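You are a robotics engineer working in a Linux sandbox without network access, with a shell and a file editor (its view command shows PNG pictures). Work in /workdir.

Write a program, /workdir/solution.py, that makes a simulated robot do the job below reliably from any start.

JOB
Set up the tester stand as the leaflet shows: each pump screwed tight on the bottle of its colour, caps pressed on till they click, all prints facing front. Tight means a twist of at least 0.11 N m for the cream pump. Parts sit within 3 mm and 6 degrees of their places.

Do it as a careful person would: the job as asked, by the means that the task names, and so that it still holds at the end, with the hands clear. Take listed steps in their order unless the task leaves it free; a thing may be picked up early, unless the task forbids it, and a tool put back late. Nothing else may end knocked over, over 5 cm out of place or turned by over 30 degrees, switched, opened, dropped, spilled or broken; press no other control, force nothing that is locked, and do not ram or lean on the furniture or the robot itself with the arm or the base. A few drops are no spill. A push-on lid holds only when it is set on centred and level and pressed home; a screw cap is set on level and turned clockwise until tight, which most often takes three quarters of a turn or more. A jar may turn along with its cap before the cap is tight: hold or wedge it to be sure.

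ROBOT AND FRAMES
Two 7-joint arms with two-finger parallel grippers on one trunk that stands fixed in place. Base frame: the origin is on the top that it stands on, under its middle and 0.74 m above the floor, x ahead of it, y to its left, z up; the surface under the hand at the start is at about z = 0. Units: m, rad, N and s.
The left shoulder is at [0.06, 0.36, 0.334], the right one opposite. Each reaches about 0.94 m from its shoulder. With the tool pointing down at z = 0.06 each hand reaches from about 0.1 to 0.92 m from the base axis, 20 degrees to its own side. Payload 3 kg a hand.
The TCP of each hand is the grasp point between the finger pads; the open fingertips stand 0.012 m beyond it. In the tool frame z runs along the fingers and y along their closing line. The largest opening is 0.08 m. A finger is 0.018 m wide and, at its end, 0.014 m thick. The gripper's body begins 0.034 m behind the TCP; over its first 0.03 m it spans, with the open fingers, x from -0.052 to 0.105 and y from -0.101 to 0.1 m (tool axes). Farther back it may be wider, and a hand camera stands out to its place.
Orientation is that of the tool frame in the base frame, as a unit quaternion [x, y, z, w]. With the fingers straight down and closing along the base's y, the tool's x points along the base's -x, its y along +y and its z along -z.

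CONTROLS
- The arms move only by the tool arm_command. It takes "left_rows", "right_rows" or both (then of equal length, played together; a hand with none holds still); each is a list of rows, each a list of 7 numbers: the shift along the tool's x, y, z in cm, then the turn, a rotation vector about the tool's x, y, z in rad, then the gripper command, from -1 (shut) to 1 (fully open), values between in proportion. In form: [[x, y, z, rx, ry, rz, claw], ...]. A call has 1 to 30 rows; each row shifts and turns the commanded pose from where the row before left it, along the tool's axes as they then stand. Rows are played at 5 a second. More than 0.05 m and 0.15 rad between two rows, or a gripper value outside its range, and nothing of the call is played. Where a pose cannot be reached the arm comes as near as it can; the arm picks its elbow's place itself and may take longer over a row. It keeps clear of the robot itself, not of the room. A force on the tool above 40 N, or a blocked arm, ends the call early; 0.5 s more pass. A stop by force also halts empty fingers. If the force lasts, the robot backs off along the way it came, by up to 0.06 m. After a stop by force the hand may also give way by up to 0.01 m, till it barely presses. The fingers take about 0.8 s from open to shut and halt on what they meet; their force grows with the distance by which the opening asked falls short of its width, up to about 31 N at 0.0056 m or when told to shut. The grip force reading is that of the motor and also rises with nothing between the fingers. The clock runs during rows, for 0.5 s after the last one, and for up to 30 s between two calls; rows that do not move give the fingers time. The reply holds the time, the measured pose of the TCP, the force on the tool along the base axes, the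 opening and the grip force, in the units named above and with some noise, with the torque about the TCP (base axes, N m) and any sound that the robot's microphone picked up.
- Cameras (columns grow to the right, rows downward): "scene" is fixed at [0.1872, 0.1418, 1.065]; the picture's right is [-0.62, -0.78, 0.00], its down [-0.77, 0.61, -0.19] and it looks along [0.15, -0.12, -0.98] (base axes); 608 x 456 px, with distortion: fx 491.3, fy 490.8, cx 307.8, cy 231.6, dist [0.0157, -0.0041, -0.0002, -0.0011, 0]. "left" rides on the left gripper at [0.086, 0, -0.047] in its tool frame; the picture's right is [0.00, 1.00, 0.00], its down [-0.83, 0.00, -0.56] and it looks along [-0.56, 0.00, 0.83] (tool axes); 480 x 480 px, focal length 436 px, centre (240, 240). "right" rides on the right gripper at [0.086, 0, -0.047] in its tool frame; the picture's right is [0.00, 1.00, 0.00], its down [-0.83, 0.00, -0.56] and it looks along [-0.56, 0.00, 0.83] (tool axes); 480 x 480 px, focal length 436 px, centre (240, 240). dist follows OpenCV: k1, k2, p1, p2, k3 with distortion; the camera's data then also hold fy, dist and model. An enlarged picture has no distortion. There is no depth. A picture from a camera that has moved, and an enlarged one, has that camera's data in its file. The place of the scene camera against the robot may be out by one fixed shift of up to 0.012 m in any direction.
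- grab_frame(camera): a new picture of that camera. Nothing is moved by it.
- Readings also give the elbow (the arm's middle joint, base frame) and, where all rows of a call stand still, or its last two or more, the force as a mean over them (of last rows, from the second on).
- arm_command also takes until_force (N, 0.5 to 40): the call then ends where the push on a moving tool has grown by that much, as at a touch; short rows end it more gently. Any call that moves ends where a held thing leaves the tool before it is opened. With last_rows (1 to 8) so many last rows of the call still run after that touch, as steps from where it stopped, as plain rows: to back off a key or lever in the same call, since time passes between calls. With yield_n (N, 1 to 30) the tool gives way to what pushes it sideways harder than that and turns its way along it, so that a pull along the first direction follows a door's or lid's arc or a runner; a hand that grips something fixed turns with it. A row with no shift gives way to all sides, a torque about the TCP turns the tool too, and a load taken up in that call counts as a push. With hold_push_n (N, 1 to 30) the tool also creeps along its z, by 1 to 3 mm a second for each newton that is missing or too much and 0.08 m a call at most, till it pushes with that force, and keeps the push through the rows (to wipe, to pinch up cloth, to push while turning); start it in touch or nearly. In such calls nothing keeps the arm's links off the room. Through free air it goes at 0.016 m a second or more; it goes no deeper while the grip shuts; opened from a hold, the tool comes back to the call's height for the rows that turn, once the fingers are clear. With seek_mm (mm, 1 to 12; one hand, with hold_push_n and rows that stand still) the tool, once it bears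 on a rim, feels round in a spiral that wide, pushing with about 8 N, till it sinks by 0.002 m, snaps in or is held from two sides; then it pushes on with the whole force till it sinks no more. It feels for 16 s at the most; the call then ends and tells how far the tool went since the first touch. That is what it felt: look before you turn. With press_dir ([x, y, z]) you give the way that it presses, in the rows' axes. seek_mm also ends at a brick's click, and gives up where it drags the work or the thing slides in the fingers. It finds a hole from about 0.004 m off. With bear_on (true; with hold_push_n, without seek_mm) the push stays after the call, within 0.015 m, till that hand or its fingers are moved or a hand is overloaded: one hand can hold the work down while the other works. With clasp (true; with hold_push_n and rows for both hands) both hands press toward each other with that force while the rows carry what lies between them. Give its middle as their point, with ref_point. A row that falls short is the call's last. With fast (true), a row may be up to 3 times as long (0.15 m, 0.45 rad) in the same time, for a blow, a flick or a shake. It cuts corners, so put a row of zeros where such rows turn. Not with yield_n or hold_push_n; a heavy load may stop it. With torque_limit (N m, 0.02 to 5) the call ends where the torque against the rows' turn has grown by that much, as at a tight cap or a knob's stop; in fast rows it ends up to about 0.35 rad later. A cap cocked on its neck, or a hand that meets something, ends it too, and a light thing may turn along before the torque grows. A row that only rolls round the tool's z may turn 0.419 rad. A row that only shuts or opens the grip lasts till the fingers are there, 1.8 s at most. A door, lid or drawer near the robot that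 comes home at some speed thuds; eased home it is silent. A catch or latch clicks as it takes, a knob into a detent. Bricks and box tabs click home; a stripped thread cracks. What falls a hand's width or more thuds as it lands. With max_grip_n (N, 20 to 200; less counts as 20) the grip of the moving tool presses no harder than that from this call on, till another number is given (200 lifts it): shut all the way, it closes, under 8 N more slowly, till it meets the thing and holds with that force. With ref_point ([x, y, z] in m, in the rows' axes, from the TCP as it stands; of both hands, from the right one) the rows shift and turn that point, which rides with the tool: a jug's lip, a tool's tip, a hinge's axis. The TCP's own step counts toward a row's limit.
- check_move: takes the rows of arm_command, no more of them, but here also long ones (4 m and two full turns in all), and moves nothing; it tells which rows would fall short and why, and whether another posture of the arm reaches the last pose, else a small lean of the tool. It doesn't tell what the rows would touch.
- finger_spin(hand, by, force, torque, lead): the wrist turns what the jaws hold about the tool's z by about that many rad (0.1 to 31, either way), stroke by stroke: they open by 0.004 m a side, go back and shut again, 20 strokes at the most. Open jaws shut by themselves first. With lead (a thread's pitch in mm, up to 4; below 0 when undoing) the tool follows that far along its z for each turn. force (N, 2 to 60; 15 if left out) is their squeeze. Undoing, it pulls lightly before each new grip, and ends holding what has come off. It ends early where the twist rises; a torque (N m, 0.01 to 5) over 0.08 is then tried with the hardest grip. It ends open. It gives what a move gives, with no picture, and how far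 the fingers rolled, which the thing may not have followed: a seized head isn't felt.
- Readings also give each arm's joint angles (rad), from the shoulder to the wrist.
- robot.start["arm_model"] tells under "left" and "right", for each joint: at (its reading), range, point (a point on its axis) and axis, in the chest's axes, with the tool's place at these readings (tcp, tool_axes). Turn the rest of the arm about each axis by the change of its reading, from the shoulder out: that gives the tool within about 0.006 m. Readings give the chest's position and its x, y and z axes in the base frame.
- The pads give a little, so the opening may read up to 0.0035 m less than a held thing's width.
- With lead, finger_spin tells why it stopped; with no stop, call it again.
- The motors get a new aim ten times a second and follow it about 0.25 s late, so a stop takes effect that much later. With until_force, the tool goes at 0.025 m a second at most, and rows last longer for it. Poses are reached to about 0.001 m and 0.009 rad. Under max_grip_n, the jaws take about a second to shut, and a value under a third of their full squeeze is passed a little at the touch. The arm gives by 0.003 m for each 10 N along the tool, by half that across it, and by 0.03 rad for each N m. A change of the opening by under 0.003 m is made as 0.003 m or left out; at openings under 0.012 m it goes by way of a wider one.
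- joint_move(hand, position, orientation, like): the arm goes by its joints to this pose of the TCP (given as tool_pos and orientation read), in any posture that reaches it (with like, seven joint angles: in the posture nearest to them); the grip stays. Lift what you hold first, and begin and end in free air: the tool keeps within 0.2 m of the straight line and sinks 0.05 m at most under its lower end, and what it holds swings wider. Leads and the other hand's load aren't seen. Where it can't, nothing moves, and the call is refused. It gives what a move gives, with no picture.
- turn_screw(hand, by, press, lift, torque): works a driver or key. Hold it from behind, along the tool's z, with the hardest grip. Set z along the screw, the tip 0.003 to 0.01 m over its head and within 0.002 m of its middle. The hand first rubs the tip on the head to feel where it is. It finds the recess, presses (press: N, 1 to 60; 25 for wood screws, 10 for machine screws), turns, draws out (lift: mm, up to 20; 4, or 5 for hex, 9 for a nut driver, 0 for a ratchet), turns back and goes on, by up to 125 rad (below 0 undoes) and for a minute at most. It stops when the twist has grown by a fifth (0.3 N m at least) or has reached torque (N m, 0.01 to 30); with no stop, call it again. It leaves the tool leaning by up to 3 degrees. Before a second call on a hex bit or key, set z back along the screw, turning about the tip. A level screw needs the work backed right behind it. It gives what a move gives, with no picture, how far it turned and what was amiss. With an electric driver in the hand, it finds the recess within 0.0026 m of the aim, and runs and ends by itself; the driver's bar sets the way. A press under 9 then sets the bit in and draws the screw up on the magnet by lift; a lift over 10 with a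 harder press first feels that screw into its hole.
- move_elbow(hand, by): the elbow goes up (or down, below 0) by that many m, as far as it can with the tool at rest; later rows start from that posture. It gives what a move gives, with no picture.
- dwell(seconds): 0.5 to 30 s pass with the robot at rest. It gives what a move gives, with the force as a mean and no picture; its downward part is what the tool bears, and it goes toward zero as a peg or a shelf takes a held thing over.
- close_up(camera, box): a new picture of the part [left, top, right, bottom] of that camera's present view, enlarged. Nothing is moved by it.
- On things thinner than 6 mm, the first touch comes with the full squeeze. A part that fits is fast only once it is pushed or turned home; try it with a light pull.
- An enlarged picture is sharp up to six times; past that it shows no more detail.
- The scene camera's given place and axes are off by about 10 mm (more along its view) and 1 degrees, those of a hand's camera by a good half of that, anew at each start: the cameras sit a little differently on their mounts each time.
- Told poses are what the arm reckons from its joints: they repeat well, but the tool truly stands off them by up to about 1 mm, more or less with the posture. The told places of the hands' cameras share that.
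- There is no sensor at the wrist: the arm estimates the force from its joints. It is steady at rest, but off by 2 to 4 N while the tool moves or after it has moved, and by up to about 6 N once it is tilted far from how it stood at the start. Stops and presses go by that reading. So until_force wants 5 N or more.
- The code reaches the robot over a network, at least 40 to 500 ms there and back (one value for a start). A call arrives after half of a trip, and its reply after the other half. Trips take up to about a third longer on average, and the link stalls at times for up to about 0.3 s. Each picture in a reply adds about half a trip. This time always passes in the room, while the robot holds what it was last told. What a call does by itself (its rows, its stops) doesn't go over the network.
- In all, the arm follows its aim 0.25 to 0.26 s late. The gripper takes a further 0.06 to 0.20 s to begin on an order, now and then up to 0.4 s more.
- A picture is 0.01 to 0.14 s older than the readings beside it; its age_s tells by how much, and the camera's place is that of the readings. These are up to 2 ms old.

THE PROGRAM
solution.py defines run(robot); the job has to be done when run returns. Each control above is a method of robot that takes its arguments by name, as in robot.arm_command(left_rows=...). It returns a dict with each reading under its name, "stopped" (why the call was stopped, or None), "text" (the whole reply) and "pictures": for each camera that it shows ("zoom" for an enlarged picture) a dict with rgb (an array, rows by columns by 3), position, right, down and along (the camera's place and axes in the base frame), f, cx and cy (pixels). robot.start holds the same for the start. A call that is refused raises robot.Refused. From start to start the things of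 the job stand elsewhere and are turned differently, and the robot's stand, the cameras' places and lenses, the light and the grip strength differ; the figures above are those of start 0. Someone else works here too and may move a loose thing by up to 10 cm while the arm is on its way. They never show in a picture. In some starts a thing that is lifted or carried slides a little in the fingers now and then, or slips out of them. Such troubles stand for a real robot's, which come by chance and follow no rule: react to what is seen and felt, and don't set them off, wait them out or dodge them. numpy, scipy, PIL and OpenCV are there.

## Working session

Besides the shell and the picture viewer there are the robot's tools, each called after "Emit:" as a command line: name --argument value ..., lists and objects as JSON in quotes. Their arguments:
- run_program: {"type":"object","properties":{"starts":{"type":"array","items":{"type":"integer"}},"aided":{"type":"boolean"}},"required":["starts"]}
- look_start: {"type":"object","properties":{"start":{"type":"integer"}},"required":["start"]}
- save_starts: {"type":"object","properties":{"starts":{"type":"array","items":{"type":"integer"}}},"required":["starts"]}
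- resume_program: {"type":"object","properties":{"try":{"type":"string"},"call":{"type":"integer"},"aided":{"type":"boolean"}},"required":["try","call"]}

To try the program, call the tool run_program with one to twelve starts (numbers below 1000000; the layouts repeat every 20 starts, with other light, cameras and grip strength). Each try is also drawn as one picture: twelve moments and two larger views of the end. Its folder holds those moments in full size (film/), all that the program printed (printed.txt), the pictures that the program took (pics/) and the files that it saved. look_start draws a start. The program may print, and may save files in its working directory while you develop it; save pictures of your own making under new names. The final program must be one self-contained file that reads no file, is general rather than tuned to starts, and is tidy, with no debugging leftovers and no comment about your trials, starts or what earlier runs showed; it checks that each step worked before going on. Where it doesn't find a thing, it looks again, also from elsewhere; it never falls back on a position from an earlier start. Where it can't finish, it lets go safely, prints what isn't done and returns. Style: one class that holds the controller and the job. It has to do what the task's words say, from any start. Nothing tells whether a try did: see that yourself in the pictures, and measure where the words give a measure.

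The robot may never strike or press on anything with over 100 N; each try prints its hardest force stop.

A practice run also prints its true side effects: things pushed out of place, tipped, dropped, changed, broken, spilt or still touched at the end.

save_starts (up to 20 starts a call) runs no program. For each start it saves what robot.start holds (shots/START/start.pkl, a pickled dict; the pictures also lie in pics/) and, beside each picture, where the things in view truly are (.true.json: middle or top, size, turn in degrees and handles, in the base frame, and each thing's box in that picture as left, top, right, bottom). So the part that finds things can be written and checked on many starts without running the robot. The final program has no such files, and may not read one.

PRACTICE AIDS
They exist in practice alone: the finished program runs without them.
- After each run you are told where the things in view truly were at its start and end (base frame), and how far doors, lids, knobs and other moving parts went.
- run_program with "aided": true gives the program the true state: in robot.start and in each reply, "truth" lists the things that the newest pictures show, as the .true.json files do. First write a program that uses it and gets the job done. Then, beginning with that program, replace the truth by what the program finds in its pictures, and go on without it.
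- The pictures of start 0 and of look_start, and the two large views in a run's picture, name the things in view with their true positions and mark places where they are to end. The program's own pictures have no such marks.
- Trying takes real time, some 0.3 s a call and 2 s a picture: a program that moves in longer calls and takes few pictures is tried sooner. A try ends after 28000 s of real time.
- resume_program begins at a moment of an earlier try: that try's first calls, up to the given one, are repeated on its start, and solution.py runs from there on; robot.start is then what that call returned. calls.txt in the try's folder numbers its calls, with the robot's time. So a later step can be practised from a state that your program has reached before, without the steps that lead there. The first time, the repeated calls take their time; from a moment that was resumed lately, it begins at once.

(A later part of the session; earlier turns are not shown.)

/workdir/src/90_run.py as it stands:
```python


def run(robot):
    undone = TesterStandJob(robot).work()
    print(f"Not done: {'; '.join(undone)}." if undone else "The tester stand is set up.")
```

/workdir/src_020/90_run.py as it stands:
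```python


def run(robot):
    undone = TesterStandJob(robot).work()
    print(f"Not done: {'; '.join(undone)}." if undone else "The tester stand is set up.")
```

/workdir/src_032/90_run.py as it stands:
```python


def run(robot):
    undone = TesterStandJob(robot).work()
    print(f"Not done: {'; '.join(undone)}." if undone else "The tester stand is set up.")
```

```bash
cd /workdir && ls && wc -l src/* && cat build.sh && cat ed.py && grep -n "def " src/*.py
```

```text
__pycache__
base_dev.py
build.sh
col.py
crops.py
dev.py
e1.py
e2.py
ed.py
ev.py
faces.pkl
fit0.npy
fitstand.py
ih.py
jm.pkl
kin_dev.py
ld.py
lg.py
lp.py
meas.py
mkres.py
mont.py
notes.txt
o1.txt
o2.txt
pics
pv.py
r_card.py
r_chaos.py
r_drag.py
r_drop.py
r_full.py
r_go.py
r_pano.py
r_shelf.py
r_survey.py
res_tmp.py
room.py
routes.pkl
runs
rv.py
shots
shp.py
shp1.py
shp2.py
shp3.py
solution.py
solution_024.py
solution_031.py
src
src_017
src_019
src_020
src_027
src_032
start0
survey.py
t.py
t1.py
t10.py
t11.py
t12.py
t13.py
t14.py
t15.py
t16.py
t17.py
t18.py
t19.py
t2.py
t20.py
t21.py
t22.py
t23.py
t24.py
t25.py
t26.py
t27.py
t28.py
t29.py
t3.py
t30.py
t31.py
t32.py
t33.py
t34.py
t35.py
t36.py
t37.py
t38.py
t39.py
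t4.py
t40.py
t41.py
t42.py
t43.py
t44.py
t45.py
t46.py
t47.py
t48.py
t49.py
t5.py
t50.py
t6.py
t60.py
t61.py
t62.py
t62_0.pkl
t62_1.pkl
t63.py
t7.py
t70.py
t71.py
t72.py
t73.py
t74.py
t75.py
t8.py
t9.py
t_models.py
tk.py
vis.py
x1.py
x2.py
xh.py
   293 src/10_head.py
   476 src/20_robot.py
   578 src/30_vision.py
   478 src/40_job.py
   246 src/50_steps.py
     5 src/90_run.py
  2076 total
#!/bin/bash
# build.sh [dev tail]
cd /workdir; cat src/[1-8]*.py > solution.py
if [ -n "$1" ]; then cat "$@" >> solution.py; else cat src/90_run.py >> solution.py; fi
python -m py_compile solution.py
def sub(name, old, new, count=1):
    p='/workdir/src/'+name; s=open(p).read()
    assert s.count(old)==count, (name, s.count(old), old[:60]); open(p,'w').write(s.replace(old,new))
def between(name, a, b, new):
    p='/workdir/src/'+name; s=open(p).read(); i=s.index(a); k=s.index(b,i) if b else len(s)
    open(p,'w').write(s[:i]+new+s[k:])
H,R,V,J,S='10_head.py','20_robot.py','30_vision.py','40_job.py','50_steps.py'
src/10_head.py:26:def frame(place=(0, 0, 0), turn=(0, 0, 0)):
src/10_head.py:34:def shift(x=0.0, y=0.0, z=0.0):
src/10_head.py:38:def spin(x=0.0, y=0.0, z=0.0):
src/10_head.py:42:def inverse(pose):
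src/10_head.py:46:def apply(pose, points):
src/10_head.py:50:def turn_of(pose):
src/10_head.py:54:def yaw_of(pose):
src/10_head.py:58:def tilt_of(pose):
src/10_head.py:62:def upright(pose):
src/10_head.py:66:def upper_side(pose):
src/10_head.py:72:def length(vectors):
src/10_head.py:76:def unit(vectors):
src/10_head.py:80:def ramp(value, low, high):
src/10_head.py:84:def raised(rise, step, height):
src/10_head.py:89:def grid(xs, ys, zs, radius=0.0):
src/10_head.py:94:def box(half_x, half_y, low, high, x=0.0, y=0.0):
src/10_head.py:99:def rounded(corners, radius):
src/10_head.py:107:def circle(radius, z, count=32):
src/10_head.py:112:def drum(radius, low, high, bevel=0.0):
src/10_head.py:118:def rim(corners):
src/10_head.py:124:def strokes(loop, facing, step=5, closed=True):
src/10_head.py:134:def shape(hulls, boxes, lines=(), rests=(UP,), turns=1, shades=(), patches=None, twins=()):
src/10_head.py:149:def resting(model, up):
src/10_head.py:156:def stand_shape():
src/10_head.py:171:def about(axis, angles):
src/10_head.py:177:def turned(rotations, vectors):
src/10_head.py:181:def undone(rotations):
src/10_head.py:185:def angle_about(axis, source, target):
src/10_head.py:191:def two_angles(outer, inner, source, target, sign):
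src/10_head.py:200:def pointing(yaw, pitch=0.0):
src/10_head.py:206:def tip_depth(lean):
src/10_head.py:211:def touching(yaw, pitch):
src/10_head.py:268:def handling(grips, pitches, clear, hover, spare, rests_at=0, aim=0, ahead=0):
src/20_robot.py:14:    def __init__(self, robot):
src/20_robot.py:36:    def add_thing(self, name, kind, colour):
src/20_robot.py:42:    def model_arm(self, hand):
src/20_robot.py:72:    def link_poses(arm, postures):
src/20_robot.py:82:    def tool_at(self, arm, postures):
src/20_robot.py:86:    def postures_for(arm, pose):
src/20_robot.py:114:    def hand_balls(opening, load=None, grasp=None):
src/20_robot.py:127:    def arm_balls(self, arm, postures, carried):
src/20_robot.py:135:    def carried_by(self, arm):
src/20_robot.py:138:    def other(self, arm):
src/20_robot.py:143:    def room_gaps(self, centres, radii, skip=(), floor=-1.0, within=0.06):
src/20_robot.py:162:    def hand_gaps(self, poses, carried, skip=()):
src/20_robot.py:170:    def clearance(self, arm, postures, carried, skip=(), partner=None):
src/20_robot.py:195:    def call(self, control, **arguments):
src/20_robot.py:213:    def lose(self, thing):
src/20_robot.py:219:    def tool(self, arm):
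src/20_robot.py:223:    def posture(self, arm):
src/20_robot.py:226:    def width(self, arm):
src/20_robot.py:229:    def play(self, arm, steps, **options):
src/20_robot.py:239:    def steps_to(self, arm, pose, stride):
src/20_robot.py:246:    def glide(self, arm, pose, stride=0.02, touch=None):
src/20_robot.py:252:    def settle(self, arm, pose, point=np.zeros(3)):
src/20_robot.py:262:    def set_fingers(self, arm, opening):
src/20_robot.py:266:    def rise(self, arm, height):
src/20_robot.py:271:    def strain(self, arm, postures):
src/20_robot.py:279:    def best_posture(self, arm, poses, carried, skip=(), partner=None, extra=None):
src/20_robot.py:311:    def passable(self, arm, ends, margin):
src/20_robot.py:317:        def lean(postures):
src/20_robot.py:321:        def test(postures):
src/20_robot.py:328:    def advance(arm, start, goal, passable):
src/20_robot.py:339:    def waypoints(self, arm, start, goal, scatter):
src/20_robot.py:358:    def way_out(self, arm, end, passable):
src/20_robot.py:372:    def effort(self, arm, path):
src/20_robot.py:379:    def shortened(self, arm, path, passable):
src/20_robot.py:397:    def route(self, arm, goal):
src/20_robot.py:424:    def swing(self, arm, goal, depth=0):
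src/20_robot.py:446:    def travel(self, arm, goal):
src/20_robot.py:461:    def parking(self, arm):
src/20_robot.py:471:    def take_turn(self, arm, posture):
src/30_vision.py:4:    def view_of(self, picture, camera):
src/30_vision.py:17:    def snapshot(self, camera):
src/30_vision.py:26:    def robot_depths(self, view):
src/30_vision.py:38:    def eye(self, view):
src/30_vision.py:41:    def project(self, view, points):
src/30_vision.py:50:    def point_at(self, view, pixels, height):
src/30_vision.py:59:    def sample(image, pixels):
src/30_vision.py:67:    def chroma(rgb):
src/30_vision.py:74:    def balance(self, views):
src/30_vision.py:90:    def mask(self, view, colour):
src/30_vision.py:109:    def share(self, view, colour, pixels):
src/30_vision.py:112:    def tone(self, view, pixels):
src/30_vision.py:119:    def behind(eye, points, boxes, grow):
src/30_vision.py:128:    def visible(self, view, points, thing):
src/30_vision.py:142:    def in_front(self, view, pose, hull):
src/30_vision.py:150:    def outline(self, view, thing, pose, coloured=False):
src/30_vision.py:184:    def inner_lines(self, view, thing, pose):
src/30_vision.py:196:    def crossings(pixels, normals, steps):
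src/30_vision.py:201:    def colour_steps(self, view, colour, pixels, normals, reach):
src/30_vision.py:212:    def sharp_edges(self, view, pixels, normals, reach):
src/30_vision.py:225:    def edge_errors(self, view, thing, pose, reach):
src/30_vision.py:247:    def fit(self, thing, views, pose, freedom, reaches, origin=None, calibrate=False):
src/30_vision.py:290:    def snugness(self, thing, views, pose, slack=0.0):
src/30_vision.py:298:    def refit(self, thing, views, freedom=(0.002, 0.002, 1e-6, 1e-6, 1e-6, 0.004)):
src/30_vision.py:305:    def support(self, thing, views, pose, slack=0.002):
src/30_vision.py:325:    def blobs(self, thing, view, height):
src/30_vision.py:344:    def guesses(self, thing, views, level):
src/30_vision.py:366:    def credit(self, thing, views, pose, slack=0.002):
src/30_vision.py:371:    def merit(self, thing, views, pose):
src/30_vision.py:375:    def refined(self, thing, views, pose, freedom=NEAR):
src/30_vision.py:383:    def has_room(self, thing, pose):
src/30_vision.py:389:    def best_views(self, thing, views, pose):
src/30_vision.py:393:    def locate(self, thing, views):
src/30_vision.py:415:    def confirm(self, thing, views):
src/30_vision.py:429:    def read_mark(self, thing, views):
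src/30_vision.py:438:    def certainty(thing):
src/30_vision.py:441:    def mark_shows(self, thing, view, pose):
src/30_vision.py:468:    def viewpoint(self, arms, target, distance, headings=None, leans=(0, 20, 34), thing=None):
src/30_vision.py:489:    def look_at(self, target, distance, arms=None, **options):
src/30_vision.py:499:    def find_stand(self):
src/30_vision.py:520:    def furnish(self):
src/30_vision.py:532:    def calibrate(self, arm):
src/30_vision.py:558:    def missing(self):
src/30_vision.py:561:    def take_stock(self, views):
src/30_vision.py:567:    def survey(self, views=()):
src/40_job.py:4:    def middle(self, thing):
src/40_job.py:7:    def gone(self, thing, views):
src/40_job.py:11:    def search(self, thing, views=()):
src/40_job.py:31:    def inspect(self, thing):
src/40_job.py:51:    def grip_width(thing, grasp):
src/40_job.py:55:    def across(thing):
src/40_job.py:60:    def grasps(self, thing, goal):
src/40_job.py:86:    def rough_grasps(self, thing):
src/40_job.py:113:    def access(self, arm, thing, pose, grasp, spare, skip=(), taking=False):
src/40_job.py:146:    def way_in(self, thing, seat, base, arm, grasp):
src/40_job.py:149:    def plan(self, thing, onward, goal=UP):
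src/40_job.py:169:    def rough_plan(self, thing, onward):
src/40_job.py:182:    def take(self, thing, arm, grasp, way):
src/40_job.py:200:    def grip(self, arm, thing, pose, grasp):
src/40_job.py:218:    def lift(self, arm, way):
src/40_job.py:226:    def side_view(self, arm):
src/40_job.py:236:    def measure_slide(self, arm, views):
src/40_job.py:251:    def measure_load(self, arm, base):
src/40_job.py:270:    def hover(self, arm, seat, base):
src/40_job.py:293:    def set_in(self, arm, seat, base):
src/40_job.py:305:    def let_go(self, arm, way):
src/40_job.py:315:    def set_down(self, arm, way):
src/40_job.py:327:    def imagining(self, poses):
src/40_job.py:338:    def free_room(self, thing, poses):
src/40_job.py:348:    def free_spots(self, thing, rest):
src/40_job.py:358:    def quarter_turns(self, thing):
src/40_job.py:369:    def plan_move(self, thing, goal, onward, later, rough):
src/40_job.py:376:        def leads_on(index):
src/40_job.py:381:        def way_down(arm, grasp):
src/40_job.py:394:    def drag_ways(self, thing):
src/40_job.py:406:    def plan_drag(self, thing):
src/40_job.py:436:    def drag(self, thing, arm, posture, poses):
src/40_job.py:454:    def relocate(self, thing, onward, later):
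src/40_job.py:469:    def fetch(self, thing, onward):
src/50_steps.py:5:    def first_rest(thing):
src/50_steps.py:10:    def in_place(thing, pose, tilt=1.8):
src/50_steps.py:17:    def check_seat(self, thing, views, seat):
src/50_steps.py:34:    def straighten(self, card):
src/50_steps.py:49:    def install(self, thing, base, entry=np.eye(4)):
src/50_steps.py:63:    def plan_press(self, cap):
src/50_steps.py:76:    def press_home(self, cap):
src/50_steps.py:95:    def plan_strokes(self, pump):
src/50_steps.py:107:            def lack(postures):
src/50_steps.py:119:    def tighten(self, pump):
src/50_steps.py:144:    def prepare(self, stand):
src/50_steps.py:151:    def free_block(self, stand):
src/50_steps.py:166:    def review(self):
src/50_steps.py:174:    def steps(self):
src/50_steps.py:179:        def step(aim, name, stage, action, *details):
src/50_steps.py:199:    def back_out(self):
src/50_steps.py:207:    def put_back(self, keep=None):
src/50_steps.py:213:    def attempt(self, step):
src/50_steps.py:225:    def withdraw(self):
src/50_steps.py:237:    def work(self):
src/90_run.py:3:def run(robot):
```

```bash
cd /workdir && cat src/10_head.py
```

```text
"""Sets up the hand-cream tester stand in the order of its leaflet.

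Every part is found in the hand cameras by fitting a model of its shape, and is
measured again in the fingers before it is set in. Poses are 4 x 4 matrices in
the base frame. A part's own frame has its origin under its middle, z up and
its print toward -y; the stand's frame has y toward the wall.
"""
from contextlib import contextmanager, suppress
from functools import cache, partial
from itertools import product
from types import SimpleNamespace as Record

import cv2
import numpy as np
from scipy.ndimage import gaussian_filter1d
from scipy.spatial.distance import cdist
from scipy.spatial.transform import Rotation

HANDS = ("left", "right")
COLOURS = ("green", "pink", "orange")  # from the left, as the leaflet shows them
MM = 0.001
DEGREE = np.pi / 180
X, Y, UP = np.eye(3)


def frame(place=(0, 0, 0), turn=(0, 0, 0)):
    """A pose from a place and a rotation vector."""
    pose = np.eye(4)
    pose[:3, :3] = Rotation.from_rotvec(turn).as_matrix()
    pose[:3, 3] = place
    return pose


def shift(x=0.0, y=0.0, z=0.0):
    return frame((x, y, z))


def spin(x=0.0, y=0.0, z=0.0):
    return frame(turn=(x, y, z))


def inverse(pose):
    return np.linalg.inv(pose)


def apply(pose, points):
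    return points @ np.swapaxes(pose[..., :3, :3], -1, -2) + pose[..., None, :3, 3]


def turn_of(pose):
    return Rotation.from_matrix(pose[..., :3, :3]).as_rotvec()


def yaw_of(pose):
    return np.arctan2(pose[1, 0], pose[0, 0])


def tilt_of(pose):
    return np.arccos(np.clip(pose[2, 2], -1, 1))


def upright(pose):
    return pose[2, 2] > 0.8


def upper_side(pose):
    """The one of a pose's six sides that faces upward most."""
    axis = np.eye(3)[abs(pose[2, :3]).argmax()]
    return axis * np.sign(pose[2, :3] @ axis)


def length(vectors):
    return np.linalg.norm(vectors, axis=-1)


def unit(vectors):
    return vectors / (length(vectors)[..., None] + 1e-12)


def ramp(value, low, high):
    return np.clip((value - low) / (high - low), 0, 1)


def raised(rise, step, height):
    """The shift up to a height along a way that rises so, with a step aside at its lower end."""
    return shift(*rise * height + step * ramp(height, 0, 0.03))


def grid(xs, ys, zs, radius=0.0):
    """Balls (x, y, z, radius) on a grid; mm in, m out."""
    return np.array([(*point, radius) for point in product(xs, ys, zs)], float) * MM


def box(half_x, half_y, low, high, x=0.0, y=0.0):
    """The two far corners of a box; mm in, m out."""
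    return np.array([(x - half_x, y - half_y, low), (x + half_x, y + half_y, high)]) * MM


def rounded(corners, radius):
    """Points whose hull is the box with its edges rounded by radius (mm)."""
    ways = unit(np.array([w for w in product((0, 0.5, 1), repeat=3) if max(w) == 1]))
    middle, half = corners.mean(0), (corners[1] - corners[0]) / 2 - radius * MM
    return np.concatenate([middle + np.array(sign) * (half + ways * radius * MM)
                           for sign in product((-1, 1), repeat=3)])


def circle(radius, z, count=32):
    angle = np.linspace(0, 2 * np.pi, count, endpoint=False)
    return np.stack([radius * np.cos(angle), radius * np.sin(angle), np.full(count, z)], 1) * MM


def drum(radius, low, high, bevel=0.0):
    """Points whose hull is an upright cylinder with a bevelled top (mm)."""
    return np.concatenate([circle(radius, low), circle(radius, high - bevel),
                           circle(radius - bevel, high)])


def rim(corners):
    """The top edge of a box, as a loop of points."""
    (x0, y0, _), (x1, y1, z) = corners
    return np.array([(x0, y0, z), (x1, y0, z), (x1, y1, z), (x0, y1, z)])


def strokes(loop, facing, step=5, closed=True):
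    """Rows of (point, direction, facing) along a line of points; step in mm."""
    rows = []
    for start, end in zip(loop, np.roll(loop, -1, 0) if closed else loop[1:]):
        count = max(1, int(length(end - start) / (step * MM)))
        parts = (np.arange(count) + 1) / (count + 1)
        rows += [(start + (end - start) * part, unit(end - start), facing) for part in parts]
    return np.array(rows)


def shape(hulls, boxes, lines=(), rests=(UP,), turns=1, shades=(), patches=None, twins=()):
    """A part's model: convex pieces for its outline, boxes for clearance and hiding, lines that
    show on it, the sides it can have up, how many yaws to try, boxes for what stands on it, the
    pieces that show its colour, if not all do, and the axes of half turns that leave it alike."""
    points = np.concatenate(patches or hulls or boxes)
    extent, centre = np.ptp(points, axis=0), np.mean(boxes[0], 0)
    return Record(hulls=hulls, boxes=np.array(boxes), rests=rests, turns=turns,
                  shades=np.reshape(shades, (-1, 2, 3)), patches=patches or hulls,
                  round=turns == 1 and bool(hulls),
                  lines=np.concatenate(lines) if lines else np.zeros((0, 3, 3)),
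                  corners=np.array([corner for part in boxes for corner in product(*part.T)]),
                  twins=[np.eye(4)] + [frame(centre, np.pi * axis) @ shift(*-centre) for axis in twins],
                  middle=points.min(0) + extent / 2, size=length(extent), area=np.prod(np.sort(extent)[1:]))


def resting(model, up):
    """The pose in which a part has one side up, with its middle over the table's origin."""
    pose = frame(turn=Rotation.align_vectors([UP], [up])[0].as_rotvec())
    x, y, _ = apply(pose, model.middle[None])[0]
    return shift(-x, -y, -apply(pose, model.corners)[:, 2].min()) @ pose


def stand_shape():
    wells = [(x, 0, 24.5, 18.5, 27.6, 21.6, 36) for x in (-85, 0, 85)]
    wells += [(0, -54, 62, 12, 64.6, 14.6, 20), (0, 60, 102, 3.8, 106.6, 8.4, 34)]
    plate = box(135, 75, 0, 12)
    hulls, boxes, lines = [rounded(plate, 2)], [plate, box(158, 12, 0, 8)], []
    for x, y, in_x, in_y, out_x, out_y, top in wells:
        outer = box(out_x, out_y, 12, top, x, y)
        hulls.append(rounded(outer, 0))
        lines += [strokes(rim(outer), UP), strokes(rim(box(in_x, in_y, 12, top, x, y)), UP)]
        for side in (-1, 1):
            boxes.append(box((out_x - in_x) / 2, out_y, 0, top, x + side * (out_x + in_x) / 2, y))
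            boxes.append(box(out_x, (out_y - in_y) / 2, 0, top, x, y + side * (out_y + in_y) / 2))
    return shape(hulls, boxes, lines, turns=9)


def about(axis, angles):
    """Rotation matrices about one axis."""
    angles, cross = np.asarray(angles, float)[..., None, None], np.cross(np.eye(3), axis)
    return np.eye(3) + np.sin(angles) * cross + (1 - np.cos(angles)) * (cross @ cross)


def turned(rotations, vectors):
    return np.einsum("...ij,...j->...i", rotations, vectors)


def undone(rotations):
    return np.swapaxes(rotations, -1, -2)


def angle_about(axis, source, target):
    """The turn about an axis that takes source toward target."""
    return np.arctan2(np.cross(source, target) @ axis,
                      (source * target).sum(-1) - (source @ axis) * (target @ axis))


def two_angles(outer, inner, source, target, sign):
    """The turns about two square axes that take source to target, and whether they exist."""
    first, second = target @ outer, source @ inner
    rest = (source * source).sum(-1) - first ** 2 - second ** 2
    between = (first[..., None] * outer + second[..., None] * inner
               + (sign * np.sqrt(np.maximum(rest, 0)))[..., None] * np.cross(outer, inner))
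    return angle_about(outer, between, target), angle_about(inner, source, between), rest >= 0


def pointing(yaw, pitch=0.0):
    """The tool pointing down, its camera toward yaw + 180 degrees; a pitch above 0
    swings the fingers away from the camera's side."""
    return spin(z=yaw) @ spin(y=np.pi - pitch)


def tip_depth(lean):
    """How far a fingertip's lowest edge lies under the TCP when the hand leans."""
    return 0.012 * np.cos(lean) + 0.009 * np.sin(lean)


def touching(yaw, pitch):
    """The tool pose that puts the lowest edge of the shut fingers on the origin."""
    return pointing(yaw, pitch) @ shift(-0.007 * np.sign(pitch), 0, -tip_depth(0))


ROOM = [box(303, 115, 119, 142, y=318),  # the leaflet's shelf, two walls and a shelving unit
        box(1500, 50, 0, 1500, y=470), box(50, 1500, 0, 1500, x=-1130), box(200, 800, 0, 1500, -940, -1330)]
RACK = [box(90, 35, 0, 8), box(84, 22, 66, 74), box(4, 22, 8, 66, -80), box(4, 22, 8, 66, 80)]
REST = [box(110, 30, 0, 8), box(106.6, 8.4, 8, 32)]
PUMP = [drum(14, 0, 16, 0.5), drum(10, 16, 24, 1), drum(7.4, 24, 40, 1.3)]
SHAPES = {
    "stand": stand_shape(),
    "room": shape([], ROOM),
    "leaflet": shape([], [box(258, 6, 0, 315)]),
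    "rest": shape([rounded(part, 0.5) for part in REST], REST, turns=9, shades=[box(100, 2, 32, 188)]),
    "rack": shape([rounded(part, 1) for part in RACK], RACK, turns=9, shades=[box(69, 14, 74, 114)]),
    "bottle": shape([rounded(box(21.9, 15.9, -0.3, 82.2), 5.2), np.vstack([drum(9.8, 82, 92), circle(9, 95)])],
                    [box(22, 16, 0, 82), box(10, 10, 82, 95)],
                    [strokes(circle(7.5, 95, 24), UP)], (UP, Y, X), 7, twins=[UP]),
    "pump": shape(PUMP + [drum(1.9, -60.5, 0), np.vstack([drum(4, -10, 0), circle(1.9, -16)])],
                  [box(14, 14, 0, 16), box(10, 10, 16, 24), box(7.5, 7.5, 24, 40), box(2, 2, -60, 0)],
                  rests=(X, unit(X - 0.29 * UP)), patches=PUMP),
    "cap": shape([drum(13.5, 0, 29, 1.3)], [box(13.5, 13.5, 0, 29)], rests=(UP, X), twins=[Y],
                 patches=[np.vstack([drum(13.5, 0, 5), drum(13.5, 24, 29, 1.3)])]),
    "block": shape([rounded(box(60, 10, 0, 26), 1)], [box(60, 10, 0, 26)], rests=(UP, Y, X), turns=11,
                   twins=[UP, Y, X]),
    "card": shape([rounded(box(100, 2, 0, 180), 0)], [box(100, 2, 0, 180)], rests=(), turns=2, twins=[UP]),
}
HOLDERS = {"pump": ("rack", [shift(x, 0, 0.074) for x in (-0.055, 0, 0.055)]),
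           "card": ("rest", [shift(z=0.008)])}
# What tells a part from its twins: points on its print or its opening, and the way they face.
MARKS = {"bottle": (grid(range(-14, 15, 4), [-16], range(34, 70, 4))[:, :3], -Y),
         "cap": (np.vstack([circle(11.8, 0), circle(6, 0)]), -UP),
         "block": (grid(range(-46, 47), [-10], (7, 8.5, 10, 14, 15.5, 17))[:, :3], -Y),
         "card": (grid(range(-90, 91, 10), [-2], range(124, 176, 10))[:, :3], -Y)}
LOOSE = (0.03, 0.03, 1e-6, 1e-6, 1e-6, 0.5)  # how far a fit may shift and turn a standing thing
ASKEW = (0.01, 0.01, 0.008, 0.15, 0.15, 0.15)
NEAR = (0.005, 0.005, 1e-6, 1e-6, 1e-6, 0.1)
LEVEL = (0.002, 0.002, 1e-6, 1e-6, 1e-6, 1e-6)
LEANING = (0.001, 0.0003, 1e-6, 0.02, 1e-6, 0.002)
EDGE_ERROR = 0.0003  # how far glints may move all edges of a thing in or out
MOUNT_ERROR, ARM_ERROR = np.repeat([0.007, 0.007], 3), np.repeat([0.0005, 0.001], 3)

# The hand without its fingers, as balls in the tool frame.
HAND = np.concatenate([
    grid((-9, 9), range(-95, 96, 10), [-43], 9), grid((-9, 9), range(-92, 93, 13), [-60], 12),
    grid([0], range(-80, 81, 20), [-88], 25), grid([-38], (-5, 5), (-57, -70), 16),
    grid([60], [0], [-85], 20), grid([0], [0], (-135, -175), 50),
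    grid([0], (-78, 72), [-135], 28), grid([92], [0], [-64], 32)])
POLE = np.concatenate([
    grid((-90, -55, -20, 15, 47), [0], [105], 37), grid([0], [0], (20, 55), 57),
    np.linspace((-0.008, 0, 0.1, 0.04), (-0.19, 0, 1.0, 0.04), 18)])
LEVERS = np.array([0.6, 0.6, 0.4, 0.5, 0.25, 0.3, 0.15])  # how far each joint moves the arm, m per rad
CAMERA_PLACE, CAMERA_PITCH = np.array([0.086, 0, -0.047]), 34 * DEGREE
OPEN, ROUND_COLLAR = 0.08, 0.044  # openings of the fingers


def handling(grips, pitches, clear, hover, spare, rests_at=0, aim=0, ahead=0):
    """How a kind of part is handled (mm, degrees): its grips as (x, height, yaw), how the hand
    may lean, how far it must be lifted, the height over its seat at which it is last measured,
    how far each finger opens there, how far over its seat it first comes to rest, how far down
    it is felt for that, and how far beyond the TCP leaning fingers cross its axis."""
    return Record(grips=grips, pitches=pitches, clear=clear * MM, hover=hover * MM, spare=spare * MM,
                  rests_at=rests_at * MM, aim=aim * MM, ahead=ahead * MM)


HANDLING = {
    "bottle": handling([(0, 72, yaw) for yaw in (0, 90, 180, 270)], (0, 15, 30, 45, 60), 55, 30, 5),
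    "pump": handling([(0, 14.5, 0)], (0, 15, 20, 25, 35, 45), 90, 80, 7, rests_at=8, aim=6, ahead=9),
    "cap": handling([(0, 20, 0)], (0, 15, 22, 30, 45, 53), 50, 30, 17, rests_at=1.8, aim=1.4),
    "block": handling([(*grip, yaw) for grip in ((-42.5, 26), (42.5, 26), (0, 26), (0, 16)) for yaw in (0, 180)],
                      (0, 15, 30, 45), 75, 14, 3),
    "card": handling([(x, 170, yaw) for x in (0, -30, 30, -55, 55, -80, 80) for yaw in (0, 180)],
                     (0, 15), 55, 30, 1.7, aim=-8),
}
HIGH, TALLEST = 0.135, 0.19  # heights that clear all on the table but the card, and the card too
IN_HAND = (0.004, 0.001, 0.004, 0.004, 0.08, 0.004)  # how a held part may slide, in the tool's axes
# The finished bottles leave the hand no room over the price slot, so the block goes in
# leaning on its front edge and tips back when it is let go.
BLOCK_LEAN = shift(y=-0.0082) @ spin(x=20 * DEGREE) @ shift(y=0.01)
PITCH_OF_THREAD, TWIST, STROKE = 3.0, 0.18, 2.3  # mm, N m, rad
STRAIGHT = partial(raised, UP, 0)
TRIES = 8
```

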